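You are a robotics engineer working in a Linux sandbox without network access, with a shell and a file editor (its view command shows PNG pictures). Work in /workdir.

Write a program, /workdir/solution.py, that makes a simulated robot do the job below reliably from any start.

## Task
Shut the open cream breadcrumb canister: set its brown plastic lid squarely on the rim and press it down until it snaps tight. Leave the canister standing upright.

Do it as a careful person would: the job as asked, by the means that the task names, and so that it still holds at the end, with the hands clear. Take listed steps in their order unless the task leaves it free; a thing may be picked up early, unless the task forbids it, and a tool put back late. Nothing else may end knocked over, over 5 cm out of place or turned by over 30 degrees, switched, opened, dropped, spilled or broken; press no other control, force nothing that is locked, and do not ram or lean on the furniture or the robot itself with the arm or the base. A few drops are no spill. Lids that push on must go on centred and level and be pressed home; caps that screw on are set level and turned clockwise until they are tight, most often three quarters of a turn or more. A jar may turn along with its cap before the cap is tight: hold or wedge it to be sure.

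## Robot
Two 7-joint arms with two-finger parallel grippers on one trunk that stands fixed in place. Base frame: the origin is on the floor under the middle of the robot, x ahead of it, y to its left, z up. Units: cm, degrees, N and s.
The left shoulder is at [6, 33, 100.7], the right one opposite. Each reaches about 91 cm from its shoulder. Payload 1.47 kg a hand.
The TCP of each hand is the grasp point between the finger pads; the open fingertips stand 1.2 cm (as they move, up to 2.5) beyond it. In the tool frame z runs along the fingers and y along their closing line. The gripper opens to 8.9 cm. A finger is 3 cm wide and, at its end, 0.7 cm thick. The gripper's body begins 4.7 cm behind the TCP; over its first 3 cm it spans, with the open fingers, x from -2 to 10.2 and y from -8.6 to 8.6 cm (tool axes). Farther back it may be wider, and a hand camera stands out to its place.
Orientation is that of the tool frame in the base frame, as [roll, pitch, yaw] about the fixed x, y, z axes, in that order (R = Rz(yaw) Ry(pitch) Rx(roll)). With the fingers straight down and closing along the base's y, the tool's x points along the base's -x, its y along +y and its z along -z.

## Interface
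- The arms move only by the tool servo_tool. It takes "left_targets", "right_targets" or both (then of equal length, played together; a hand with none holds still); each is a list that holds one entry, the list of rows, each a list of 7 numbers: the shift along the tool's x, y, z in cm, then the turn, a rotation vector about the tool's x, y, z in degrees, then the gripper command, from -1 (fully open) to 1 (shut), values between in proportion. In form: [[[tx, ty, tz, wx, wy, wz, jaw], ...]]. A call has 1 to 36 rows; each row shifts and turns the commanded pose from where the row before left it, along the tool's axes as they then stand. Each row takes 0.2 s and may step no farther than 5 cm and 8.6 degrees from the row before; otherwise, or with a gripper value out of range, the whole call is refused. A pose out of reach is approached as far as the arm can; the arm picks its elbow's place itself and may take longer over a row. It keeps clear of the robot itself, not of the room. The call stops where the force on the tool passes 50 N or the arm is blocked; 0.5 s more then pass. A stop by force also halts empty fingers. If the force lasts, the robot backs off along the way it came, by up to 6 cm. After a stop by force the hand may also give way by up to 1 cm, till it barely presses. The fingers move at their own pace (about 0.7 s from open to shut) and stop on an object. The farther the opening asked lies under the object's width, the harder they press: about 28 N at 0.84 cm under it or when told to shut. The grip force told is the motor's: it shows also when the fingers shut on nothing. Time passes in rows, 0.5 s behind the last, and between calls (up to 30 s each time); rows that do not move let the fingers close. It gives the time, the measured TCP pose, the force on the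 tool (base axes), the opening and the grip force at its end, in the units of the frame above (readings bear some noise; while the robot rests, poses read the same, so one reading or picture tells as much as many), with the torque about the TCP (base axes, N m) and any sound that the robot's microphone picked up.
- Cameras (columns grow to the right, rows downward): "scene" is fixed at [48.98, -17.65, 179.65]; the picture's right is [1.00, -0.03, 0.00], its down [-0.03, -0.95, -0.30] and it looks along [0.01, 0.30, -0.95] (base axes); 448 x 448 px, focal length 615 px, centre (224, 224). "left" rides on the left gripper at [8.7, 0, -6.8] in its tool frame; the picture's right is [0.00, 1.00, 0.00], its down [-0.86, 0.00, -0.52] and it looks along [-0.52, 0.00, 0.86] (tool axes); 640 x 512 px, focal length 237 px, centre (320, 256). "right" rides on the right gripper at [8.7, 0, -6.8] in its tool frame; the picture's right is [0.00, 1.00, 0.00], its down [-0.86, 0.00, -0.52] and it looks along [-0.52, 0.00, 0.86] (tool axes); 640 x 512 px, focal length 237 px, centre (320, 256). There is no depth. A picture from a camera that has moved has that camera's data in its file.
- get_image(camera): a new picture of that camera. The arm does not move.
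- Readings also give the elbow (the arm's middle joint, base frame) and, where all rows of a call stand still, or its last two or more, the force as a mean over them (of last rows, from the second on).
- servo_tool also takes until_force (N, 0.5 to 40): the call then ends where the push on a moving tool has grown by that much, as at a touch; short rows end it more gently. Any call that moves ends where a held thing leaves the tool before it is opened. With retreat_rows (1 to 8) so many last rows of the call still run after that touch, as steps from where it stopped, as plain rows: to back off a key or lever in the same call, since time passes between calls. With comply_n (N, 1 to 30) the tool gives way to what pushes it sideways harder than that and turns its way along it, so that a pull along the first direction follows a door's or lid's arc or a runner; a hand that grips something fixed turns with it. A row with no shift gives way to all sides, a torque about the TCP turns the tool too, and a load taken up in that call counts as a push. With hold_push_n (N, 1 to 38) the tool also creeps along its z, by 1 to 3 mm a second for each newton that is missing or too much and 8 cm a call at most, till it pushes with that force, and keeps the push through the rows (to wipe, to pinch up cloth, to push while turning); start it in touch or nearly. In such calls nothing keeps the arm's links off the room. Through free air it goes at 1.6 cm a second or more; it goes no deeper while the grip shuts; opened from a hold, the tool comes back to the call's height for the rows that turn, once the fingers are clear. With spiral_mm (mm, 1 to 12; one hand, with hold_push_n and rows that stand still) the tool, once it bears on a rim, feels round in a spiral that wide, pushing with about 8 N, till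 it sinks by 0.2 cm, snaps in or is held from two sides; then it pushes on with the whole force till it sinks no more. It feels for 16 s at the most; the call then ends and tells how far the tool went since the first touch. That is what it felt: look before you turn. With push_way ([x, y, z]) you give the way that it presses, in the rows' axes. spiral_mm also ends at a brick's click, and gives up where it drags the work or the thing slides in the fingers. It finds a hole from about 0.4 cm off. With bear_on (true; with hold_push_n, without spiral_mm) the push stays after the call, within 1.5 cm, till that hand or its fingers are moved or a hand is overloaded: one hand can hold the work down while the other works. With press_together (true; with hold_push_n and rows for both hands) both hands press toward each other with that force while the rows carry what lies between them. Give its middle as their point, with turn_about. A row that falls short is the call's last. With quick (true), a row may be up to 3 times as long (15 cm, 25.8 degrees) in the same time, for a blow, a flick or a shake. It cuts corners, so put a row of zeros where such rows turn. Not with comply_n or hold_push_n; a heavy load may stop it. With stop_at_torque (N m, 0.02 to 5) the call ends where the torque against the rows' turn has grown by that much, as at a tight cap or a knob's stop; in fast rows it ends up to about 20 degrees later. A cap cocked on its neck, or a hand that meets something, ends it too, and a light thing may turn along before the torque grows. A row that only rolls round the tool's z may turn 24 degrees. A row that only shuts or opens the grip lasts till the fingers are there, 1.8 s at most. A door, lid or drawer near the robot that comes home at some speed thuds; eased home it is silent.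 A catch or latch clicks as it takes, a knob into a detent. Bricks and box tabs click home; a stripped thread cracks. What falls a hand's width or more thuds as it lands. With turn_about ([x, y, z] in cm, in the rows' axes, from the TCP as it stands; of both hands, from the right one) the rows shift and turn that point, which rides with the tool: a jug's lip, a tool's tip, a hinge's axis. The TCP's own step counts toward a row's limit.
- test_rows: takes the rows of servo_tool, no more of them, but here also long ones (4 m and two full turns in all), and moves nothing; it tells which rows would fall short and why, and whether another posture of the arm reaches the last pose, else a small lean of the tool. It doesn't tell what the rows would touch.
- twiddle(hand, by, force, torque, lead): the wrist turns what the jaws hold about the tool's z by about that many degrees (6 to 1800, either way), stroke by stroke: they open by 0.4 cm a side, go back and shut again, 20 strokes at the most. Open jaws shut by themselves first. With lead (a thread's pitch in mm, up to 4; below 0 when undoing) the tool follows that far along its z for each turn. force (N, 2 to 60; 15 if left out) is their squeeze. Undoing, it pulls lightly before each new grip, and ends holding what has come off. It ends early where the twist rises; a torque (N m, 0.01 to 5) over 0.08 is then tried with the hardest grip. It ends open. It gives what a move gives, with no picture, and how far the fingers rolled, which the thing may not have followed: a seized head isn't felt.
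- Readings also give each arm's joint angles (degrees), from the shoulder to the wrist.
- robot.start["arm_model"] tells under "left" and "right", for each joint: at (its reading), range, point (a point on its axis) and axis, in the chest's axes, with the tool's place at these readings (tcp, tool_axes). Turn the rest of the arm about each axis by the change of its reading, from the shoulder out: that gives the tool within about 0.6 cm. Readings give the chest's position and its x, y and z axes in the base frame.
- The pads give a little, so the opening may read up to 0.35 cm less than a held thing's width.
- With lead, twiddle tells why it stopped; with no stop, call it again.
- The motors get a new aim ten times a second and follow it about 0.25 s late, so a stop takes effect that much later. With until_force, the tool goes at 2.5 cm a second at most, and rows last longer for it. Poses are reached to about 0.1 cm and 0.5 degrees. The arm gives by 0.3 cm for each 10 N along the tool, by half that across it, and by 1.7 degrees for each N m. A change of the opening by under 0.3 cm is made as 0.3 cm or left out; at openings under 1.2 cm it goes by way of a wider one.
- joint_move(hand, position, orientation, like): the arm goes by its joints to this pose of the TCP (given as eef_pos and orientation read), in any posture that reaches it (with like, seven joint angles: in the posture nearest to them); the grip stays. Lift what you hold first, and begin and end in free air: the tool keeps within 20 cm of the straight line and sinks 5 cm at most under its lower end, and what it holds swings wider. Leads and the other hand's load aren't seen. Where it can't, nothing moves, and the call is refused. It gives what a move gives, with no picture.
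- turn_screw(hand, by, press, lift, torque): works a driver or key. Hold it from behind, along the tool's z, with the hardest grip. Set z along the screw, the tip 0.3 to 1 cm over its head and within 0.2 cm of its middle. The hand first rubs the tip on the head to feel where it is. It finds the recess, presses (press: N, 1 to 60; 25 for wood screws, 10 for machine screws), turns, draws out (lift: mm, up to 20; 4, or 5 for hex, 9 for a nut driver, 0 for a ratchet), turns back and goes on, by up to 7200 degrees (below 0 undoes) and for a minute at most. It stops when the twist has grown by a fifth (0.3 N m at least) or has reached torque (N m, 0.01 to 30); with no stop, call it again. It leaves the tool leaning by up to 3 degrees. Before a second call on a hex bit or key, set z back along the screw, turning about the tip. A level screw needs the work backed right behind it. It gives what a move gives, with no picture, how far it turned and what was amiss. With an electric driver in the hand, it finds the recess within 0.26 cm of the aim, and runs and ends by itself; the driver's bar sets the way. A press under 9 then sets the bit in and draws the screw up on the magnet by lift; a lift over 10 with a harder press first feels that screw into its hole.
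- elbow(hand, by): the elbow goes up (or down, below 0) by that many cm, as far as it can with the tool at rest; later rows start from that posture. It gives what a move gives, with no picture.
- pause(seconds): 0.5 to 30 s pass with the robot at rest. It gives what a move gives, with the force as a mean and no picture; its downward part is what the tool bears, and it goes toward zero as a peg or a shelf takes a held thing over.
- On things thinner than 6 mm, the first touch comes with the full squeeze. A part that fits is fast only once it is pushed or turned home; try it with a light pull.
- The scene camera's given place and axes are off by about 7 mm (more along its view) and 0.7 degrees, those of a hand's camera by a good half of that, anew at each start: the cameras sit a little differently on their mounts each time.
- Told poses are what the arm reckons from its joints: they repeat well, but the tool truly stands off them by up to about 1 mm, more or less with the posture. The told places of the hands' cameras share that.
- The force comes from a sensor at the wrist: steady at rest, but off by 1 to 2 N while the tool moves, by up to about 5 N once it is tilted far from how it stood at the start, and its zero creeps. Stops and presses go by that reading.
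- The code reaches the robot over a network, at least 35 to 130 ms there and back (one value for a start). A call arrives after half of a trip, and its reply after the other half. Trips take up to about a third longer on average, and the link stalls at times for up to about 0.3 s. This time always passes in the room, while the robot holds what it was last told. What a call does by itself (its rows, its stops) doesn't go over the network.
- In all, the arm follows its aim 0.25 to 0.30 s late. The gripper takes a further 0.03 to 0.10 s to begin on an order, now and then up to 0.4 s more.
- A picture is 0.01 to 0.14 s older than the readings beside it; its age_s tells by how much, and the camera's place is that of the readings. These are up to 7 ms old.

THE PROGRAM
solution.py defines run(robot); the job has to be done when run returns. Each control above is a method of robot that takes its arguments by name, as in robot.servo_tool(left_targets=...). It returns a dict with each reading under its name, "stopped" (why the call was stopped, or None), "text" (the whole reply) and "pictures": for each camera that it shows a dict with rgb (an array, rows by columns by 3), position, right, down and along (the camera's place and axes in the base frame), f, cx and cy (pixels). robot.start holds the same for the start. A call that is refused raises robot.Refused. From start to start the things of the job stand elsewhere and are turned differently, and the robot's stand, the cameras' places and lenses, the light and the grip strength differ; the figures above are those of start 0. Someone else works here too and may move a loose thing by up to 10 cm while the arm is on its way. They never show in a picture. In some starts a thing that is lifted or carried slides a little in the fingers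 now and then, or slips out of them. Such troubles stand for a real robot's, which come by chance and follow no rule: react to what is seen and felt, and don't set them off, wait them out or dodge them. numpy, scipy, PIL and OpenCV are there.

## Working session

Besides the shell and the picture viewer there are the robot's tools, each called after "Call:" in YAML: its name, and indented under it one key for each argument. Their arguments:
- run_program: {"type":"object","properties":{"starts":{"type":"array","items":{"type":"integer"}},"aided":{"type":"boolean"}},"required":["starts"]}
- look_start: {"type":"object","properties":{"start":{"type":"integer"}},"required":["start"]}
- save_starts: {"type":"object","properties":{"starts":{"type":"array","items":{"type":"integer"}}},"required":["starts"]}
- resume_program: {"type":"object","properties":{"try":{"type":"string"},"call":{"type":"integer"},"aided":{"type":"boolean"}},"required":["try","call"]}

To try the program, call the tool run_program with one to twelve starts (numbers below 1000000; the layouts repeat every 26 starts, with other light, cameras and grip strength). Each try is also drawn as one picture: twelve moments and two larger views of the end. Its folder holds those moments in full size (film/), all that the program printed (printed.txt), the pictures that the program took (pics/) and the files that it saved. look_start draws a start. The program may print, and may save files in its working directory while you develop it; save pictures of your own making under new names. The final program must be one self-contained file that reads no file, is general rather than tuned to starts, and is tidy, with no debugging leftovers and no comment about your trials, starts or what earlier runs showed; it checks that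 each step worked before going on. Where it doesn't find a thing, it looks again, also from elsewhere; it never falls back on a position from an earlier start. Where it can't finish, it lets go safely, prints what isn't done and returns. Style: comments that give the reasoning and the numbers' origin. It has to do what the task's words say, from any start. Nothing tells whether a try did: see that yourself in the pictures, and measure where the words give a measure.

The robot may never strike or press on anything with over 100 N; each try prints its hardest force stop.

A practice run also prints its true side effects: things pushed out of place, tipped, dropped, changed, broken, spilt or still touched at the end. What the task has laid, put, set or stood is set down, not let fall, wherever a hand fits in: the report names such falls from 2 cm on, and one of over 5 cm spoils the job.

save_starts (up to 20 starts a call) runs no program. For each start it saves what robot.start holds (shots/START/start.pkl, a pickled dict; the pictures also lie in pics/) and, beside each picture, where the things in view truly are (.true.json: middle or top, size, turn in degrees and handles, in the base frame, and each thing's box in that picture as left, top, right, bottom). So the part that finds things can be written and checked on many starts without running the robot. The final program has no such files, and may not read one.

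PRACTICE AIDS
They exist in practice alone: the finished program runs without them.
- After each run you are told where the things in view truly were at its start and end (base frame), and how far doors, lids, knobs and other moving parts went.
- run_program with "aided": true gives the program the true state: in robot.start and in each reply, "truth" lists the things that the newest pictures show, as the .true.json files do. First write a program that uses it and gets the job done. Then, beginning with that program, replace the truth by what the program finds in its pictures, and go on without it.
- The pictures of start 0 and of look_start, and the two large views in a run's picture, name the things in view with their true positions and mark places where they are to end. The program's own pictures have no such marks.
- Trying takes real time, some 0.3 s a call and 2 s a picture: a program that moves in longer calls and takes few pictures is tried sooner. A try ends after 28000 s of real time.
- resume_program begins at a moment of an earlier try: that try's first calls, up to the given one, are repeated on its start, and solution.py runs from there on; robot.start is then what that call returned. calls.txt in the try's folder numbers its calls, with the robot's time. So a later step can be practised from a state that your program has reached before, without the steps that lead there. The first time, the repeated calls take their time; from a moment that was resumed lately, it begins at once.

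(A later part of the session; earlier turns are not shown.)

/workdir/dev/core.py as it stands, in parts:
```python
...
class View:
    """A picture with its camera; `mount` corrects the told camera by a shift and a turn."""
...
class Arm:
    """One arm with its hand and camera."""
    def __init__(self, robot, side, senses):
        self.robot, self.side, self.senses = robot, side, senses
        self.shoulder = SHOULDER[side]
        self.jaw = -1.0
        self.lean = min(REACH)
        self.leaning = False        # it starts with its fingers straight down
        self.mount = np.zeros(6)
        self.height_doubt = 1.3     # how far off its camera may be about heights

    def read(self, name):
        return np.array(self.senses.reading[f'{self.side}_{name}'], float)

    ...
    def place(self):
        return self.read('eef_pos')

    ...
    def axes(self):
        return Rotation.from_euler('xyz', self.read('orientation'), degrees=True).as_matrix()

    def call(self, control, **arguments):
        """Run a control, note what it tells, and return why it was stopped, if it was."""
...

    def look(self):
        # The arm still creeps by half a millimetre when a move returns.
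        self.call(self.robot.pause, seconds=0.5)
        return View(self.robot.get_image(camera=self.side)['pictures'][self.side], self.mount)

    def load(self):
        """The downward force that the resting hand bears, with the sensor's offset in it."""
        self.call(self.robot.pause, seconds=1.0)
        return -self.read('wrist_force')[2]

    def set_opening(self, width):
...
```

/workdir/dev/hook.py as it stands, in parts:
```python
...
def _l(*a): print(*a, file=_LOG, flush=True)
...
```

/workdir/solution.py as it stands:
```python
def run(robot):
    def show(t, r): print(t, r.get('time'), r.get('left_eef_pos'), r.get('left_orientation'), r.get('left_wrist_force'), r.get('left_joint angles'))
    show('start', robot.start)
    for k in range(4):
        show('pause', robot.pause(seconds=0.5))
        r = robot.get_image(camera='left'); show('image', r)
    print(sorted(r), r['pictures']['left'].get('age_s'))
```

```bash
cd /workdir && sed -n 720,1100p dev/core.py
```

```text
        top = arm.place[2] + lid_over_tcp
        if top > self.lid[2] + arm.height_doubt:
            raise Setback('the fingers touched something higher than the counter')
        mount, _ = fit_mount(self.rim_sightings, (view, self.lid, top))
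        rim_view, rim = self.rim_sightings[-1]
        self.rim = self.rim + rim_view.remounted(rim, mount) - rim_view.remounted(rim, arm.mount)
        self.lid = at_height(view.remounted(self.lid, mount), top)
        arm.mount = mount

    def squeeze(self):
        """Close the jaws on the lid, and see where it then is in them."""
        arm = self.arm
        # Well under the lid's width for the full squeeze, but not shut: the tips would grow
        # by 1.2 cm into the counter if the lid got away.
        arm.set_opening(7.6)
        if arm.read('width') < 8.45:
            raise Setback('the grip on the lid is too shallow')
        self.held = arm.axes.T @ (self.lid - arm.place)
        self.see_held()

    def deepen_grip(self, place):
        """Once a squeeze has centred the lid, the jaws can slide on without pushing it away.

        Its widest would stick in the open jaws, so they give some back if they cannot close at all.
        """
        arm = self.arm
        for back in (0.0, 0.2):
            arm.set_opening(OPENING)
            self.held, wide_open = None, arm.read('width')
            arm.head_for(place - back * heading(bearing(arm.axes[:, 2])), arm.axes, 0.1)
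            self.squeeze()
            if arm.read('width') < wide_open - 0.02:
                return

    def pick(self, lean):
        """Take the lid by its side, with the hand tilted as the lid is.

        The lid is as wide as the open jaws, so they cannot come down over it. They slide in
        from behind, just above its lower edge, until they are nearly at its widest, and squeeze.
        """
        arm = self.arm
        self.grip_lean = lean
        yaw = arm.outward(self.lid) + self.wrist_turn(arm, self.lid)
        axes = self.tilt.as_matrix() @ tool_axes(yaw, lean)
        corner_ahead, corner_below = low_corner(lean, TIP_OPEN)
        gap = 0.15                  # the tips come 0.06 cm lower as they close on the lid
        # With the lid this far ahead of the TCP, the fingers' ends are at its top edge's middle.
        lead = corner_ahead + (LID_H - gap) / np.tan(np.radians(lean))

        def grip_place(back):
            offset = (corner_below + gap - LID_H) * UP - (lead + back) * heading(yaw)
            return self.lid + self.tilt.apply(offset)

        arm.go(at_height(grip_place(3.5), self.rim[2] + TRAVEL), axes)
        # The canister tips at half a newton, which no guard would feel: look before going down.
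        rim = find_rim(arm.look(), self.rim[2])
        if rim is not None and span(rim, self.rim) > 1.5 and not self.on_canister():
            raise Setback('the canister has been moved')
        arm.go(grip_place(3.5) + 2.5 * UP, axes, guarded=True)
        view = self.see_lid(1.0)
        self.missed_at = self.lid
        if not self.on_canister():
            self.feel_counter(view, axes)
        arm.go(grip_place(3), axes, step=0.5, within=0.1, guarded=self.on_canister())
        # 0.45 cm short, the pads still have 0.1 cm of room each, as much as the aim may be off.
        arm.go(grip_place(0.45), axes, step=0.3, within=0.1, guarded=True)
        self.see_lid(0.7)
        self.squeeze()
        # That will do to shift or turn it; for the lift to the rim it gets a safer hold.
        if not (self.on_canister() or self.upside_down):
            self.deepen_grip(grip_place(0))
        self.tilt, self.missed_at, arm.height_doubt = LEVEL, None, 0.4

    def check_grip(self):
        arm = self.arm
        self.lid = arm.place + arm.axes @ self.held
        if arm.read('width') < HELD_WIDTH:
            raise Setback('the lid has slipped out of the fingers')

    def see_held(self):
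        """Check that the lid is still held, and see where, as it may slide in the fingers."""
        self.check_grip()
        view = self.see_lid(1.5)
        self.held = self.arm.axes.T @ (self.lid - self.arm.place)
        return view

    def holding(self, lid):
        """The hand's pose that holds the lid level at a place."""
        axes = tool_axes(self.arm.outward(lid), self.grip_lean)
        return lid - axes @ self.held, axes

    def let_go(self):
        """Open, back out the way the fingers came in, and rise."""
        arm = self.arm
        if self.held is not None:
            self.lid, self.held = arm.place + arm.axes @ self.held, None
        arm.set_opening(OPENING)
        behind = arm.place - 3 * heading(bearing(arm.axes[:, 2])) + 0.3 * UP
        if arm.place[2] < self.rim[2] + 4:
            arm.head_for(behind, arm.axes, 0.3, until_force=GUARD)
        arm.rise(self.rim[2] + TRAVEL)

    def clear_hand(self):
        """After a setback: lay a held lid on the counter, and lift the open hand clear."""
        arm = self.arm
        if arm is None:
            return
        if self.held is not None and arm.read('width') > HELD_WIDTH:
            self.check_grip()
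            place, yaw = arm.place + 0.5 * UP, bearing(arm.axes[:, 2])
            if self.on_canister():
                arm.rise(self.rim[2] + BESIDE)
                place = at_height(self.free_place(), arm.place[2])
                yaw = arm.outward(place) + (self.wrist_turn(arm, self.free_place()) or 0)
            axes = tool_axes(yaw, self.grip_lean)
            arm.go(place, axes)
            arm.touch_down(self.rim[2] - CAN_H + LID_H, axes, 0.3)
        self.let_go()

    # Setting the lid on

    def canister_unmoved(self):
        """Whether the scene camera, which is good to 2 cm, shows it where it was measured."""
        rim = find_rim(self.scene(), self.rim[2])
        return rim is not None and span(rim, self.rim) < 2.5

    def carry(self):
        """Bring the lid over the rim, and keep it no higher than it must be, in case it slips.

        It stays a finger's width over the counter as far as the canister, and goes up and across
        in one move.
        """
        arm = self.arm
        if not self.on_canister():
            way = heading(bearing(self.rim - self.lid))
            distance = self.furthest(way, span(self.rim, self.lid))
            if distance > 2:
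                place, axes = self.holding(self.lid + distance * way + 2 * UP)
                arm.head_for(place, axes, 1.5, corner=arm.place + 2 * UP)
                self.check_grip()
        place, axes = self.holding(self.rim + (LID_H + HOVER) * UP)
        arm.head_for(place, axes, 3.5, corner=at_height(arm.place, place[2] + 0.4))
        self.check_grip()

    def check_rim(self):
        """With the lid in hand, see from beside the canister where it now stands."""
        arm = self.arm
        for _ in range(4):
            arm.rise(self.rim[2] + BESIDE)
            if span(self.rim, arm.shoulder) > REACH[arm.lean]:
                raise Setback('the canister stands too far for this hand')
            arm.go(self.stand_off(), tool_axes(arm.outward(self.stand_off()), self.grip_lean))
            rim = find_rim(self.see_held(), self.rim[2])
            if rim is None:
                rim = self.search_rim(self.stand_off())
            shift = span(rim, self.rim)
            # From the side the rim is measured to about 0.05 cm, from above to half of that.
            if shift > 0.1:
                self.rim = at_height(rim, self.rim[2])
            if shift < 0.5:
                arm.go(*self.holding(self.rim + (LID_H + HOVER + 0.4) * UP))
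                return
        raise Setback('the canister does not stay in one place')

    def try_seat(self, offset):
        """Centre the lid just over the rim and lower it; tells whether it sank into its seat."""
        arm = self.arm
        arm.rise(self.rim[2] + 3)
        gap = 0.4
        over = self.rim + offset + (LID_H + gap) * UP
        for _ in range(4):
            arm.go(*self.holding(over), step=0.3, within=0.1, guarded=True)
            self.see_held()
            if span(self.lid, over) < 0.04:
                break
        # Slowly, as the stop comes 0.25 s late and the grip is slight.
        touched = arm.touch_down(arm.place[2] - gap - SEAT - 0.5, self.holding(over)[1], 0.05)
        self.check_grip()
        return self.snapped() or (touched and self.seated())

    def place_lid(self):
        """Set the held lid into its seat. Where that fails or has failed, the rim is seen anew."""
        centred = np.zeros(3)
        straight_on = not self.set_on_before and (self.on_canister() or self.canister_unmoved())
        if straight_on:
            self.carry()
        if not (straight_on and self.try_seat(centred)):
            self.check_rim()
            # The skirt has about 0.12 cm of play on each side; six tries round cover twice that.
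            if not any(self.try_seat(offset) for offset in [centred, *ring(centred, 0.15, 6)]):
                raise Setback('the lid does not sink into its seat')
        self.set_on_before = True
        self.let_go()

    # Righting a lid that has fallen badly

    def fingertips_on_lid(self, spot, yaw):
        """Set the shut fingertips' lowest edge on a spot of the lid's top."""
        arm = self.arm
        axes = tool_axes(yaw, arm.lean)
        corner_ahead, corner_below = low_corner(arm.lean, TIP_SHUT)
        contact = spot - corner_ahead * heading(yaw) + corner_below * UP
        arm.go(at_height(contact, self.rim[2] + TRAVEL), axes)
        arm.set_opening(0)
        arm.go(contact + 1.5 * UP, axes, guarded=True)
        if not arm.touch_down(contact[2] - LID_H - 0.4, axes, 0.1):
            raise Setback('the lid was not under the fingers')

    def drag(self, wish):
        """Slide the lid up to 6 cm over the counter, as nearly along `wish` as there is room."""
        arm = self.arm
        for swerve in sorted(range(-90, 91, 30), key=abs):
            way = heading(bearing(wish) + swerve)
            shift = min(6, np.linalg.norm(level(wish))) * way
            spot = self.lid + self.tilt.apply(2.3 * way)    # pulled by its front, it follows
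            turn = self.wrist_turn(arm, spot, spot + shift)
            if turn is not None and span(self.lid + shift / 4, self.rim) > min(
                    span(self.lid, self.rim), LID_R + CAN_R + 4):
                break
        else:
            raise GiveUp('the lid lies where no hand gets at it')
        self.fingertips_on_lid(spot, arm.outward(spot) + turn)
        arm.head_for(arm.place + shift, arm.axes, 0.3, hold_push_n=4,
                     push_way=(arm.axes.T @ -UP).tolist())
        self.lid, self.missed_at = self.lid + shift, None
        arm.rise(self.rim[2] + TRAVEL)
        arm.set_opening(OPENING)

    def turn_over(self):
        """Bring an upturned lid on edge, a little past upright, and let it tip over.

        Rolling a leaning hand half round turns the lid by the sum of its leans before and after:
        60 and 50 degrees, at which the lid's edge is still lower than the hand's camera.
        """
        arm = self.arm
        self.pick(60)
        yaw = bearing(arm.axes[:, 2])
        # It tips back toward the hand, so it is let go ahead of where it lay; and with its edge
        # 1.5 cm up, to clear the fingertips, or it would tip into the open jaws and stick there.
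        stand = self.lid + self.furthest(heading(yaw), 3) * heading(yaw) + (LID_R + 0.5) * UP
        # The camera swings round on the side away from the canister.
        roll = np.copysign(160, (self.rim - self.lid) @ heading(yaw + 90))
        axes = tool_axes(yaw, 50, roll)
        place = stand - axes @ self.held
        arm.head_for(place + 1.5 * UP, tool_axes(yaw, 50), 2.0,
                     corner=at_height(arm.place, place[2] + 1.5))
        self.check_grip()
        arm.play([np.r_[np.zeros(5), roll / 12]] * 12)
        self.check_grip()
        arm.go(place, axes)
        self.held = None
        arm.set_opening(OPENING)
        arm.call(self.robot.pause, seconds=1.0)
        self.come_over_lid()

    def free_lid(self):
        """Drag or turn a lid that cannot be taken as it lies; tells whether it had to."""
        if self.on_canister():
            return False
        turn = self.wrist_turn(self.arm, self.lid)
        cramped = turn is None or abs(turn) > (15 if self.upside_down else 45)
        missed = self.missed_at is not None and span(self.missed_at, self.lid) < 2.5
        if self.tilt is not LEVEL:      # it leans on something: downhill is away from that
            self.drag(6 * heading(bearing(self.tilt.apply(UP))))
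        elif (cramped or missed) and span(self.free_place(), self.lid) > 1.5:
            self.drag(self.free_place() - self.lid)
        elif turn is None:
            self.drag(self.lid - self.rim)
        elif self.upside_down:
            self.turn_over()
        else:
            return False
        return True

    # Pressing it home

    def press(self):
        """Press the middle of the seated lid with the shut fingertips until it snaps."""
        arm = self.arm
        self.fingertips_on_lid(self.lid, arm.outward(self.lid))
        for force in (25, 35):      # push fits take 30 N at most, and the sensor may be 5 N off
            arm.play([np.zeros(6)] * 6, hold_push_n=force, push_way=(arm.axes.T @ -UP).tolist())
            if self.snapped():
                break
        self.pressed = True
        arm.rise(self.rim[2] + TRAVEL)
        arm.set_opening(OPENING)

    def canister_hangs_on(self, free_load):
        """A light pull on the gripped lid: if it is fast, the hand bears the canister's weight."""
        arm = self.arm
        start, axes = arm.place, arm.axes
        arm.go(start + 0.8 * UP, axes, step=0.1)
        if arm.load() - free_load < 0.7:    # the lid weighs about 0.15 N, the canister 1.2 N
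            return False
        arm.touch_down(start[2] + 0.3, axes, 0.05)
        return True

    def one_round(self):
        """Take the job a step on from whatever state it is in; tells whether it is done."""
        # Straight moves may swing the elbow out sideways, where the arm follows less exactly.
        if not self.change_arm() and abs(self.arm.read('joint angles')[2]) > 60:
            self.come_over_lid()
        self.locate_lid()
        if not self.pressed and (self.seated() or self.snapped()):
            self.press()
            return False
        if self.seated() and self.snapped():
            return True
        if not self.on_canister():
            self.measure_rim()
        if self.change_arm() or self.free_lid():
            return False
        free_load = self.arm.load() if self.on_canister() else None
        # A lid that tilts away from the hand must not cost it its lean, and with that its reach.
        self.pick(self.arm.lean + np.degrees(self.tilt.magnitude()))
        # If eye and ear don't both say that it is shut, a pull decides.
        maybe_fast = free_load is not None and (self.pressed or self.snapped())
        if maybe_fast and self.canister_hangs_on(free_load):
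            self.let_go()
            return self.pressed
        self.pressed, self.senses.heard = False, ''
        self.place_lid()
        return False

    def do(self):
        self.survey()
        troubled = False
        for _ in range(ROUNDS):
            try:
                if troubled:
                    self.clear_hand()
                troubled = False
                if self.one_round():
                    return
            except Setback as setback:
                print(f'Starting over, as {setback}.')
                troubled = True
        raise GiveUp(f'the lid was not snapped tight in {ROUNDS} rounds')


def run(robot):
    job = Job(robot)
    try:
        job.do()
        print('Done: the lid is snapped tight and the canister stands upright.')
    except (GiveUp, Setback) as reason:
        print(f'Not done: the canister is not shut, as {reason}.')
    try:
        job.clear_hand()
        if job.arm is not None:
            job.arm.park()
    except Setback as reason:
        print(f'The hand could not be drawn back, as {reason}.')
```

```bash
cd /workdir && cat dev/hook.py && ls runs | tail -30 && head -60 runs/040_start*/log.txt | cut -c1-220 | head -70; cat dev/x11.py
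```

```text
# ---- development wrapper
import sys as _sys, traceback as _tb
np.set_printoptions(precision=2, suppress=True, linewidth=220)
_LOG = open('log.txt', 'w')
_T = {}
def _l(*a): print(*a, file=_LOG, flush=True)
def _who():
    f = _sys._getframe(2); names = []
    while f:
        s = f.f_locals.get('self')
        if isinstance(s, Job) and f.f_code.co_name not in ('do', 'one_round', '_w'): names.append(f.f_code.co_name)
        f = f.f_back
    return '/'.join(names[::-1])
class _Spy:
    def __init__(s, robot): s._r = robot; s.start = robot.start; s.Refused = robot.Refused; s.n = 0; s.side = 'left'
    def __getattr__(s, name):
        f = getattr(s._r, name)
        def g(**kw):
            r = f(**kw); s.n += 1
            for t in r.get('truth', []) or []:
                if t['name'] == 'breadcrumb canister': _T['rim'] = np.array([*t['centre'][:2], t['foot_top_z'][1], t['tilt']])
                if t['name'] == 'breadcrumb canister lid': _T['lid'] = np.array([*t['centre'][:2], t['centre'][2] + 0.5 * abs(np.cos(np.radians(t['tilt']))), t['tilt']])
            if name == 'get_image': _l(s.n, _who(), 'IMG', kw['camera'], 'true lid', _T.get('lid'), 'rim', _T.get('rim')); return r
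            h = kw.get('hand') or ('left' if 'left_targets' in kw else 'right' if 'right_targets' in kw else s.side); s.side = h
            if name == 'pause' and not r.get('heard'): return r
            rows = kw.get(h + '_targets')
            _l(s.n, _who(), name[:5], h[0], '' if rows is None else 'n%d' % len(rows[0]), {k[:7]: v for k, v in kw.items() if k in ('until_force', 'hold_push_n')} or '',
               np.array(r[h + '_eef_pos']), np.array(r[h + '_orientation']).round(1), 'F', np.array(r[h + '_wrist_force']), 'w', r[h + '_width'], 'q', [round(q) for q in r[h + '_joint angles']], 't', r['time'], (r['stopped'] or '')[:60], r.get('heard', ''))
            return r
        return g
def _wrap(name):
    f = getattr(Job, name)
    def _w(self, *a, **k):
        out = f(self, *a, **k)
        if name == 'try_seat': _l('  ## off', (self.arm.place + self.arm.axes @ self.held - self.rim))
        _l('  ==', name, 'lid', self.lid, 'rim', self.rim, 'tilt %.1f' % np.degrees(self.tilt.magnitude()), 'UPSIDE' if self.upside_down else '', 'held', self.held, '' if isinstance(out, (View, tuple)) else out, self.arm.mount if name in ('measure_rim', 'pick') else '')
        return out
    setattr(Job, name, _w)
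for _n in ('survey', 'locate_lid', 'measure_rim', 'pick', 'see_held', 'check_rim', 'try_seat', 'press', 'canister_hangs_on', 'drag', 'turn_over', 'carry', 'canister_unmoved'): _wrap(_n)
_find_rim = find_rim
def find_rim(view, z):
    r = _find_rim(view, z); _l('     rim seen', r); return r
_run = run
_print = print
def print(*a, **k):
    _print(*a, **k)
    if 'file' not in k: _print('PRINT', *a, file=_LOG, flush=True)
def run(robot):
    try: _run(_Spy(robot))
    except Exception: _l(_tb.format_exc()); raise
039_start55
039_start57
039_start58
039_start59
039_start60
039_start62
039_start63
039_start78
039_start79
040_start26
040_start27
040_start29
040_start31
040_start33
040_start80
040_start81
040_start82
040_start83
040_start84
040_start85
040_start86
041_start10
041_start4
041_start8
041_start9
042_start10
042_start4
042_start8
042_start9
043_start10
==> runs/040_start26/log.txt <==
     rim seen [ 68.43  13.79 101.63]
  == survey lid [ 57.12 -11.84  89.36] rim [ 68.43  13.79 101.63] tilt 0.0  held None None 
1 change_arm servo r n11  [ 35.   -40.08 123.73] [179.9  -0.1 145.2] F [0.  0.3 0. ] w 8.88 q [24, -28, -22, 94, -11, 111, -145] t 7.7  
2 change_arm/come_over_lid joint l   [ 52.56  -7.89 114.63] [-179.7  -45.   -41.4] F [ 0.  -0.3  0.4] w 8.88 q [33, -2, 8, 110, 0, 27, 0] t 11.2  
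3 locate_lid/search servo l n3  [ 55.68 -10.53 109.58] [-179.9  -44.9  -41.2] F [0.  0.1 0. ] w 8.88 q [33, 7, 8, 108, -3, 20, 2] t 12.5  
5 locate_lid/search IMG left true lid [ 55.9 -10.6  90.9   0. ] rim [ 67.5  14.9 102.    0. ]
6 locate_lid servo l n6  [ 38.4   -5.83 107.61] [179.9 -45.2 -50.1] F [ 0.2 -0.3  0.3] w 8.88 q [39, -22, 11, 141, 13, 16, -9] t 15.8  
8 locate_lid IMG left true lid [ 55.9 -10.6  90.9   0. ] rim [ 67.5  14.9 102.    0. ]
  == locate_lid lid [ 55.66 -10.67  90.99] rim [ 68.43  13.79 101.63] tilt 0.0  held None None 
9 measure_rim/search_rim/search servo l n12  [ 66.56  14.31 109.56] [179.7 -44.9 -17.1] F [0.3 0.1 0.1] w 8.88 q [18, 2, -1, 114, 1, 19, -1] t 20.4  
11 measure_rim/search_rim/search IMG left true lid [ 55.9 -10.6  90.9   0. ] rim [ 67.5  14.9 102.    0. ]
     rim seen [ 67.27  14.73 102.2 ]
12 measure_rim servo l n4  [ 59.63  17.02 115.12] [-179.9  -45.   -16.9] F [ 0.2 -0.1  0.3] w 8.88 q [18, -14, -1, 122, 0, 27, 0] t 23.8  
14 measure_rim IMG left true lid [ 55.9 -10.6  90.9   0. ] rim [ 67.5  14.9 102.    0. ]
     rim seen [ 67.25  14.72 102.1 ]
15 measure_rim servo l n6  [ 64.93  15.47 110.22] [-149.8  -35.4  -61.5] F [ 0.1  0.5 -0.2] w 8.88 q [21, -2, -5, 117, -1, 19, -34] t 27.7  
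17 measure_rim IMG left true lid [ 55.9 -10.6  90.9   0. ] rim [ 67.5  14.9 102.    0. ]
     rim seen [ 67.21  14.74 102.08]
18 measure_rim servo l n12  [ 64.9   15.47 110.24] [150.4 -35.2  27.9] F [ 0.   0.2 -0.1] w 8.88 q [19, -2, -2, 117, 0, 20, 35] t 32.4  
20 measure_rim IMG left true lid [ 55.9 -10.6  90.9   0. ] rim [ 67.5  14.9 102.    0. ]
     rim seen [ 67.38  14.79 102.22]
21 measure_rim servo l n8  [ 59.     6.77 106.66] [179.8 -45.  -25.8] F [ 0.1 -0.1 -0.1] w 8.88 q [26, -4, 1, 126, 0, 13, 1] t 36.2  
23 measure_rim IMG left true lid [ 55.9 -10.6  90.9   0. ] rim [ 67.5  14.9 102.    0. ]
     rim seen [ 67.3   14.75 102.09]
24 measure_rim servo l n4  [ 66.38  14.95 106.78] [180.  -45.1 -16.8] F [ 0.2 -0.1  0.3] w 8.88 q [21, 3, -4, 118, 1, 14, -1] t 39.2  
26 measure_rim IMG left true lid [ 55.9 -10.6  90.9   0. ] rim [ 67.5  14.9 102.    0. ]
     rim seen [ 67.29  14.76 102.21]
  == measure_rim lid [ 55.66 -10.67  90.99] rim [ 67.37  14.9  102.05] tilt 0.0  held None None [-0.1   0.06  0.15  0.21 -0.22 -0.05]
27 pick servo l n9  [ 52.54  -7.9  107.99] [-179.4  -45.   -42. ] F [-0.2  0.2  0.2] w 8.88 q [32, 0, 9, 119, 0, 16, 0] t 43.4  
29 pick IMG left true lid [ 55.9 -10.6  90.9   0. ] rim [ 67.5  14.9 102.    0. ]
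     rim seen None
30 pick servo l n5 {'until_f': 8.0} [52.47 -8.   94.72] [179.8 -44.9 -41. ] F [-0.1 -0.1  0.3] w 8.88 q [39, 12, 1, 128, -9, -5, 8] t 50.9  
32 pick/see_lid IMG left true lid [ 55.9 -10.6  90.9   0. ] rim [ 67.5  14.9 102.    0. ]
33 pick/feel_counter servo l n36 {'until_f': 2} [52.51 -8.02 91.92] [179.8 -44.9 -41.1] F [ 0.2 -0.4  0.8] w 8.88 q [42, 16, -2, 128, -9, -10, 9] t 58.3 stopped in row 27 (left hand): the force on the tool changed 
34 pick servo l n2  [53.13 -8.23 92.  ] [179.8 -44.9 -41.6] F [-0.1 -0.1  0.6] w 8.88 q [38, 17, 1, 127, -10, -9, 8] t 59.3  
35 pick servo l n9 {'until_f': 8.0} [55.   -9.87 92.12] [-179.5  -44.9  -41.6] F [-0.3  0.  -0.3] w 8.88 q [41, 20, -1, 122, -10, -7, 9] t 61.8  
37 pick/see_lid IMG left true lid [ 55.9 -10.6  90.9   0. ] rim [ 67.5  14.9 102.    0. ]
38 pick/squeeze servo l n1  [54.99 -9.87 92.13] [-179.5  -45.   -41.5] F [-0.2 -0.1  0. ] w 8.64 q [41, 20, -1, 122, -10, -7, 9] t 64.2  
40 pick/squeeze/see_held/see_lid IMG left true lid [ 55.9 -10.6  91.    0. ] rim [ 67.5  14.9 102.    0. ]
  == see_held lid [ 55.81 -10.6   90.82] rim [ 67.37  14.9  102.05] tilt 0.0  held [-0.15  0.02  1.71]  
41 pick/deepen_grip servo l n1  [54.98 -9.87 92.12] [-179.5  -44.9  -41.5] F [-0.2 -0.2 -0.3] w 8.88 q [41, 20, -1, 122, -10, -7, 9] t 66.5  
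42 pick/deepen_grip servo l n5  [ 55.3  -10.21  92.16] [-179.5  -44.9  -41.5] F [0.  0.2 0.4] w 8.88 q [41, 21, -1, 120, -10, -6, 9] t 68.2  
43 pick/deepen_grip/squeeze servo l n1  [ 55.3  -10.21  92.17] [-179.6  -44.9  -41.5] F [0.  0.3 0.7] w 8.77 q [41, 21, -1, 120, -10, -6, 9] t 69.5  
45 pick/deepen_grip/squeeze/see_held/see_lid IMG left true lid [ 55.9 -10.7  91.    0. ] rim [ 67.5  14.9 102.    0. ]
  == see_held lid [ 55.81 -10.64  90.83] rim [ 67.37  14.9  102.05] tilt 0.0  held [-0.48 -0.01  1.42]  
  == pick lid [ 55.81 -10.64  90.83] rim [ 67.37  14.9  102.05] tilt 0.0  held [-0.48 -0.01  1.42] None [-0.1   0.06  0.15  0.21 -0.22 -0.05]
46 place_lid/canister_unmoved/scene IMG scene true lid [ 55.9 -10.7  91.    0. ] rim [ 67.5  14.9 102.    0. ]
     rim seen [ 68.5   13.81 101.51]
  == canister_unmoved lid [ 55.81 -10.64  90.83] rim [ 67.37  14.9  102.05] tilt 0.0  held [-0.48 -0.01  1.42] True 
47 place_lid/carry servo l n12  [60.81  2.09 94.07] [179.9 -45.2 -29.3] F [-0.2  0.   0. ] w 8.77 q [28, 15, 0, 126, -8, -6, 7] t 76.4  
48 place_lid/carry servo l n10  [ 66.67  14.97 105.27] [179.9 -45.2 -16.6] F [ 0.2 -0.6  0. ] w 8.77 q [15, 4, 2, 119, 0, 12, 0] t 79.0  
  == carry lid [ 67.32  14.78 103.93] rim [ 67.37  14.9  102.05] tilt 0.0  held [-0.48 -0.01  1.42] None 
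49 place_lid/try_seat servo l n2 {'until_f': 8.0} [ 66.82  15.11 104.76] [-179.8  -44.8  -16.3] F [ 0.3  0.  -0.3] w 8.77 q [15, 5, 1, 119, -2, 12, 2] t 80.1  
50 place_lid/try_seat servo l n1 {'until_f': 8.0} [ 66.64  15.09 104.7 ] [179.8 -45.2 -16.5] F [-0.1  0.1  0. ] w 8.77 q [14, 5, 2, 119, 1, 11, -1] t 81.0  
52 place_lid/try_seat/see_held/see_lid IMG left true lid [ 67.4  14.9 103.4   0. ] rim [ 67.5  14.9 102.    0. ]
  == see_held lid [ 67.3   14.89 103.25] rim [ 67.37  14.9  102.05] tilt 0.0  held [-0.52 -0.    1.49]  
53 place_lid/try_seat servo l n1 {'until_f': 8.0} [ 66.81  15.1  104.72] [-179.8  -44.7  -16.3] F [0.6 0.2 0.5] w 8.77 q [15, 5, 1, 119, -2, 12, 2] t 83.3  
54 place_lid/try_seat servo l n1 {'until_f': 8.0} [ 66.65  15.1  104.87] [179.8 -45.2 -16.5] F [ 0.   0.3 -0.1] w 8.77 q [14, 5, 2, 119, 1, 11, -1] t 84.1  
55 place_lid/try_seat servo l n1 {'until_f': 8.0} [ 66.71  15.   104.75] [179.9 -45.2 -16.6] F [-0.2 -0.2 -0.2] w 8.77 q [15, 5, 2, 119, 0, 11, 0] t 85.0  
57 place_lid/try_seat/see_held/see_lid IMG left true lid [ 67.4  14.8 103.5   0. ] rim [ 67.5  14.9 102.    0. ]

==> runs/040_start27/log.txt <==
     rim seen [ 84.63   6.04 102.85]
  == survey lid [ 52.71 -15.29  90.25] rim [ 84.63   6.04 102.85] tilt 0.0  held None None 
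1 change_arm servo r n11  [ 34.95 -39.99 123.58] [-179.9   -0.2  144.9] F [ 0.1  0.4 -0.4] w 8.88 q [26, -28, -23, 95, -12, 112, -144] t 8.2  
2 change_arm/come_over_lid joint l   [ 48.56 -10.97 115.82] [179.9 -45.1 -45.8] F [-0.3  0.6 -0.6] w 8.88 q [50, -4, -4, 110, -1, 28, 1] t 11.7  
3 locate_lid/search servo l n3  [ 51.32 -13.9  110.95] [180.  -45.1 -45.8] F [ 0.1 -0.1  0.3] w 8.88 q [50, 5, -4, 108, 1, 22, 0] t 12.9  
5 locate_lid/search IMG left true lid [ 52.3 -14.1  90.9   0. ] rim [ 84.4   6.6 102.    0. ]
6 locate_lid servo l n6  [ 34.74  -7.94 108.85] [179.9 -44.8 -55.2] F [0.6 0.  0. ] w 8.88 q [50, -23, 5, 140, 6, 18, -5] t 16.2  
# inject: far lean, blank start pictures, a deaf microphone
def _run(robot):
    x = robot.start['left_eef_pos'][0]
    J = Job(robot); J.survey(); mode = MODES[int(round(J.lid[1] / 3.5))] if False else None
    key = min(MODES, key=lambda y: abs(y - J.lid[1])); mode = MODES[key]; _l('EV mode', mode)
    J = Job(robot)
    if 'lean' in mode: REACH[45.0] = 50
    if 'blank' in mode:
        for p in robot.start['pictures'].values(): p['rgb'] = p['rgb'] * 0 + 100
    if 'noscene' in mode:
        def scene(): 
            p = robot.get_image(camera='scene')['pictures']['scene']; p['rgb'] = p['rgb'] * 0 + 100; return View(p)
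        J.scene = scene
    if 'deaf' in mode: J.snapped = lambda: False
    if 'weak' in mode:
        real = J.press
        def fake(): J.press = real; J.pressed = True
        J.press = fake
    try: J.do(); _l('EV done', _T)
    except GiveUp as e: _l('EV giveup', e)
    J.clear_hand(); J.arm.park()
MODES = {-7.1: 'lean deaf', -14.1: 'blank noscene', -3.5: 'blank weak', 0.0: 'lean noscene'}
```

```bash
cd /workdir && cp dev/core.py dev/core_v4.py && python - <<'E'
s=open('dev/core.py').read()
old='''    def look(self):
        # The arm still creeps by half a millimetre when a move returns.
        self.call(self.robot.pause, seconds=0.5)
        return View(self.robot.get_image(camera=self.side)['pictures'][self.side], self.mount)
'''
new='''    def look(self):
        """A picture from a steady hand, as it is up to 0.14 s older than its camera's told place."""
        for _ in range(4):
            # The arm still creeps by half a millimetre when a move returns, and may sway longer.
            self.call(self.robot.pause, seconds=0.5)
            view = View(self.robot.get_image(camera=self.side)['pictures'][self.side], self.mount)
            if np.linalg.norm(view.told_eye - self.place - self.axes @ self.eye) < 0.05:
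                break
        return view
'''
assert old in s
s=s.replace(old,new)
old='''        self.mount = np.zeros(6)
        self.height_doubt'''
new='''        # The camera's told place in the tool's frame, and what it is truly off by.
        self.eye = self.axes.T @ (robot.start['pictures'][side]['position'] - self.place)
        self.mount = np.zeros(6)
        self.height_doubt'''
assert old in s
s=s.replace(old,new)
open('dev/core.py','w').write(s)
E
awk 'length>100{print FILENAME": "FNR": "length}' dev/core.py
cat > dev/x14.py <<'E'
_look = Arm.look
def _lk(self):
    for k in range(4):
        self.call(self.robot.pause, seconds=0.5)
        p = self.robot.get_image(camera=self.side)['pictures'][self.side]
        view = View(p, self.mount)
        d = np.linalg.norm(view.told_eye - self.place - self.axes @ self.eye)
        _l('SWAY %d %.3f age %.2f' % (k, d, p['age_s']), [round(q) for q in self.read('joint angles')])
        if d < 0.05: break
    return view
Arm.look = _lk
E
cat dev/core.py dev/hook.py dev/x14.py > solution.py; python -c "import ast;ast.parse(open('solution.py').read())"
```

```text
dev/core.py: 396: 101
```

```bash
cd /workdir && sed -i 's|"""A picture from a steady hand, as it is up to 0.14 s older than its camera.s told place."""|"""A picture from a steady hand, as it is up to 0.14 s older than its camera'"'"'s place."""|' dev/core.py && awk 'length>100{print FILENAME": "FNR": "length}' dev/core.py; sed -n 360,406p dev/core.py; cat dev/core.py dev/hook.py dev/x14.py > solution.py
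```

```text
        # The camera's told place in the tool's frame, and what it is truly off by.
        self.eye = self.axes.T @ (robot.start['pictures'][side]['position'] - self.place)
        self.mount = np.zeros(6)
        self.height_doubt = 1.3     # how far off its camera may be about heights

    def read(self, name):
        return np.array(self.senses.reading[f'{self.side}_{name}'], float)

    @property
    def place(self):
        return self.read('eef_pos')

    @property
    def axes(self):
        return Rotation.from_euler('xyz', self.read('orientation'), degrees=True).as_matrix()

    def call(self, control, **arguments):
        """Run a control, note what it tells, and return why it was stopped, if it was."""
        try:
            reply = control(**arguments)
        except self.robot.Refused as refusal:
            raise Setback(f'a move was refused ({refusal})') from None
        self.senses.reading = reply
        self.senses.heard += str(reply.get('heard', ''))
        return reply['stopped']

    def play(self, rows, **options):
        for i in range(0, len(rows), 36):
            options[f'{self.side}_targets'] = [[[*map(float, row), self.jaw]
                                                for row in rows[i:i + 36]]]
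            stopped = self.call(self.robot.servo_tool, **options)
            if stopped:
                return stopped
        return None

    def look(self):
        """A picture from a steady hand, as it is up to 0.14 s older than its camera's place."""
        for _ in range(4):
            # The arm still creeps by half a millimetre when a move returns, and may sway longer.
            self.call(self.robot.pause, seconds=0.5)
            view = View(self.robot.get_image(camera=self.side)['pictures'][self.side], self.mount)
            if np.linalg.norm(view.told_eye - self.place - self.axes @ self.eye) < 0.05:
                break
        return view

    def load(self):
        """The downward force that the resting hand bears, with the sensor's offset in it."""
```

Call:
run_program:
  starts: [104,105,106,107,108,109,110,111,112,113,114,116]
  aided: true

```text
start 104: the program ran to its end; ended at 206 s after 211 calls; force stops 0; side effects: none; picture: runs/044_start104/film.png
truly, at the start (base frame, cm): breadcrumb canister middle [67.5, 14.8, 96.0], turned 174.0 degrees; breadcrumb canister lid middle [55.9, -10.6, 90.4], turned -135.0 degrees
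truly, at the end (base frame, cm): breadcrumb canister middle [67.5, 14.8, 96.0], turned 174.0 degrees
truly, parts that move: top right drawer unit drawer slides from 0 (shut) to 475 (open) mm: 0 at the start, 0 to 0 on the way, 0 at the end; second right drawer unit drawer slides from 0 (shut) to 475 (open) mm: 0 at the start, 0 to 0 on the way, 0 at the end; third right drawer unit drawer slides from 0 (shut) to 475 (open) mm: 0 at the start, 0 to 0 on the way, 0 at the end
Done: the lid is snapped tight and the canister stands upright.

start 105: the program ran to its end; ended at 216 s after 215 calls; force stops 0; side effects: none; picture: runs/044_start105/film.png
truly, at the start (base frame, cm): breadcrumb canister middle [84.4, 6.6, 96.0], turned -85.0 degrees; breadcrumb canister lid middle [52.3, -14.1, 90.4], turned -135.0 degrees
truly, at the end (base frame, cm): breadcrumb canister middle [84.4, 6.6, 96.0], turned -85.0 degrees
truly, parts that move: top right drawer unit drawer slides from 0 (shut) to 475 (open) mm: 0 at the start, 0 to 0 on the way, 0 at the end; second right drawer unit drawer slides from 0 (shut) to 475 (open) mm: 0 at the start, 0 to 0 on the way, 0 at the end; third right drawer unit drawer slides from 0 (shut) to 475 (open) mm: 0 at the start, 0 to 0 on the way, 0 at the end
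Done: the lid is snapped tight and the canister stands upright.

start 106: the program ran to its end; ended at 190 s after 185 calls; force stops 0; side effects: none; picture: runs/044_start106/film.png
truly, at the start (base frame, cm): breadcrumb canister middle [54.0, 4.7, 96.0], turned 151.0 degrees; breadcrumb canister lid middle [45.3, -7.1, 90.4], turned -135.0 degrees; top right drawer unit drawer middle [53.6, -11.2, 78.1], slid to 0.0 (shut 0.0, open 47.5)
truly, at the end (base frame, cm): breadcrumb canister middle [54.1, 4.7, 96.0], turned 151.0 degrees
truly, parts that move: top right drawer unit drawer slides from 0 (shut) to 475 (open) mm: 0 at the start, 0 to 0 on the way, 0 at the end; second right drawer unit drawer slides from 0 (shut) to 475 (open) mm: 0 at the start, 0 to 0 on the way, 0 at the end; third right drawer unit drawer slides from 0 (shut) to 475 (open) mm: 0 at the start, 0 to 0 on the way, 0 at the end
Done: the lid is snapped tight and the canister stands upright.

start 107: the program ran to its end; ended at 191 s after 214 calls; force stops 0; side effects: none; picture: runs/044_start107/film.png
truly, at the start (base frame, cm): breadcrumb canister middle [53.3, 2.8, 96.0], turned 138.0 degrees; breadcrumb canister lid middle [45.3, -7.1, 90.4], turned -135.0 degrees; top right drawer unit drawer middle [53.6, -11.2, 78.1], slid to 0.0 (shut 0.0, open 47.5)
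truly, at the end (base frame, cm): breadcrumb canister middle [53.3, 2.9, 96.0], turned 138.0 degrees
truly, parts that move: top right drawer unit drawer slides from 0 (shut) to 475 (open) mm: 0 at the start, 0 to 0 on the way, 0 at the end; second right drawer unit drawer slides from 0 (shut) to 475 (open) mm: 0 at the start, 0 to 0 on the way, 0 at the end; third right drawer unit drawer slides from 0 (shut) to 475 (open) mm: 0 at the start, 0 to 0 on the way, 0 at the end
Done: the lid is snapped tight and the canister stands upright.

start 108: the program ran to its end; ended at 208 s after 217 calls; force stops 0; side effects: none; picture: runs/044_start108/film.png
truly, at the start (base frame, cm): breadcrumb canister middle [73.2, 24.1, 96.0], turned 24.0 degrees; breadcrumb canister lid middle [52.3, -7.1, 90.4], turned -135.0 degrees
truly, at the end (base frame, cm): breadcrumb canister middle [73.2, 24.1, 96.0], turned 24.0 degrees
truly, parts that move: top right drawer unit drawer slides from 0 (shut) to 475 (open) mm: 0 at the start, 0 to 0 on the way, 0 at the end; second right drawer unit drawer slides from 0 (shut) to 475 (open) mm: 0 at the start, 0 to 0 on the way, 0 at the end; third right drawer unit drawer slides from 0 (shut) to 475 (open) mm: 0 at the start, 0 to 0 on the way, 0 at the end
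Done: the lid is snapped tight and the canister stands upright.

start 109: the program ran to its end; ended at 196 s after 209 calls; force stops 0; side effects: none; picture: runs/044_start109/film.png
truly, at the start (base frame, cm): breadcrumb canister middle [72.1, 14.5, 96.0], turned 176.0 degrees; breadcrumb canister lid middle [55.9, -10.6, 90.4], turned -135.0 degrees
truly, at the end (base frame, cm): breadcrumb canister middle [72.1, 14.5, 96.0], turned 176.0 degrees
truly, parts that move: top right drawer unit drawer slides from 0 (shut) to 475 (open) mm: 0 at the start, 0 to 0 on the way, 0 at the end; second right drawer unit drawer slides from 0 (shut) to 475 (open) mm: 0 at the start, 0 to 0 on the way, 0 at the end; third right drawer unit drawer slides from 0 (shut) to 475 (open) mm: 0 at the start, 0 to 0 on the way, 0 at the end
Done: the lid is snapped tight and the canister stands upright.

start 110: the program ran to its end; ended at 201 s after 204 calls; force stops 0; side effects: none; picture: runs/044_start110/film.png
truly, at the start (base frame, cm): breadcrumb canister middle [63.7, 10.5, 96.0], turned 36.0 degrees; breadcrumb canister lid middle [48.8, -10.6, 90.4], turned -135.0 degrees
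truly, at the end (base frame, cm): breadcrumb canister middle [63.7, 10.5, 96.0], turned 36.0 degrees
truly, parts that move: top right drawer unit drawer slides from 0 (shut) to 475 (open) mm: 0 at the start, 0 to 0 on the way, 0 at the end; second right drawer unit drawer slides from 0 (shut) to 475 (open) mm: 0 at the start, 0 to 0 on the way, 0 at the end
Done: the lid is snapped tight and the canister stands upright.

start 111: the program ran to its end; ended at 188 s after 186 calls; force stops 0; side effects: none; picture: runs/044_start111/film.png
truly, at the start (base frame, cm): breadcrumb canister middle [66.4, -8.5, 96.0], turned 69.0 degrees; breadcrumb canister lid middle [52.3, -14.1, 90.4], turned -135.0 degrees
truly, at the end (base frame, cm): breadcrumb canister middle [66.4, -8.5, 96.0], turned 69.0 degrees
truly, parts that move: top right drawer unit drawer slides from 0 (shut) to 475 (open) mm: 0 at the start, 0 to 0 on the way, 0 at the end; second right drawer unit drawer slides from 0 (shut) to 475 (open) mm: 0 at the start, 0 to 0 on the way, 0 at the end; third right drawer unit drawer slides from 0 (shut) to 475 (open) mm: 0 at the start, 0 to 0 on the way, 0 at the end
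Done: the lid is snapped tight and the canister stands upright.

start 112: the program ran to its end; ended at 261 s after 267 calls; force stops 0; side effects: none; picture: runs/044_start112/film.png
truly, at the start (base frame, cm): breadcrumb canister middle [63.8, 6.7, 96.0], turned -6.0 degrees; breadcrumb canister lid middle [52.3, -14.1, 90.4], turned -135.0 degrees
truly, at the end (base frame, cm): breadcrumb canister middle [63.8, 6.6, 96.0], turned -6.0 degrees
truly, parts that move: top right drawer unit drawer slides from 0 (shut) to 475 (open) mm: 0 at the start, 0 to 0 on the way, 0 at the end; second right drawer unit drawer slides from 0 (shut) to 475 (open) mm: 0 at the start, 0 to 0 on the way, 0 at the end; third right drawer unit drawer slides from 0 (shut) to 475 (open) mm: 0 at the start, 0 to 0 on the way, 0 at the end
Starting over, as the lid has slipped out of the fingers.
Done: the lid is snapped tight and the canister stands upright.

start 113: the program ran to its end; ended at 182 s after 184 calls; force stops 0; side effects: none; picture: runs/044_start113/film.png
truly, at the start (base frame, cm): breadcrumb canister middle [71.5, 26.4, 96.0], turned -1.0 degrees; breadcrumb canister lid middle [48.8, -3.5, 90.4], turned -135.0 degrees
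truly, at the end (base frame, cm): breadcrumb canister middle [71.5, 26.4, 96.0], turned -1.0 degrees; breadcrumb canister lid middle [71.5, 26.4, 101.9], turned -100.0 degrees
truly, parts that move: top right drawer unit drawer slides from 0 (shut) to 475 (open) mm: 0 at the start, 0 to 0 on the way, 0 at the end; second right drawer unit drawer slides from 0 (shut) to 475 (open) mm: 0 at the start, 0 to 0 on the way, 0 at the end; third right drawer unit drawer slides from 0 (shut) to 475 (open) mm: 0 at the start, 0 to 0 on the way, 0 at the end
Done: the lid is snapped tight and the canister stands upright.

start 114: the program ran to its end; ended at 171 s after 160 calls; force stops 0; side effects: none; picture: runs/044_start114/film.png
truly, at the start (base frame, cm): breadcrumb canister middle [72.7, 21.1, 96.0], turned -165.0 degrees; breadcrumb canister lid middle [52.3, 0.0, 90.4], turned -135.0 degrees
truly, at the end (base frame, cm): breadcrumb canister middle [72.7, 21.1, 96.0], turned -165.0 degrees
truly, parts that move: top right drawer unit drawer slides from 0 (shut) to 475 (open) mm: 0 at the start, 0 to 0 on the way, 0 at the end; second right drawer unit drawer slides from 0 (shut) to 475 (open) mm: 0 at the start, 0 to 0 on the way, 0 at the end; third right drawer unit drawer slides from 0 (shut) to 475 (open) mm: 0 at the start, 0 to 0 on the way, 0 at the end
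Done: the lid is snapped tight and the canister stands upright.

start 116: the program ran to its end; ended at 893 s after 839 calls; force stops 0; side effects: none; picture: runs/044_start116/film.png
truly, at the start (base frame, cm): breadcrumb canister middle [69.3, -2.1, 96.0], turned -175.0 degrees; breadcrumb canister lid middle [52.3, -14.1, 90.4], turned -135.0 degrees
truly, at the end (base frame, cm): breadcrumb canister middle [69.3, -2.1, 96.0], turned -175.0 degrees
truly, parts that move: top right drawer unit drawer slides from 0 (shut) to 475 (open) mm: 0 at the start, 0 to 0 on the way, 0 at the end; second right drawer unit drawer slides from 0 (shut) to 475 (open) mm: 0 at the start, 0 to 0 on the way, 0 at the end; third right drawer unit drawer slides from 0 (shut) to 475 (open) mm: 0 at the start, 0 to 0 on the way, 0 at the end
Starting over, as the lid has slipped out of the fingers.
Done: the lid is snapped tight and the canister stands upright.
```

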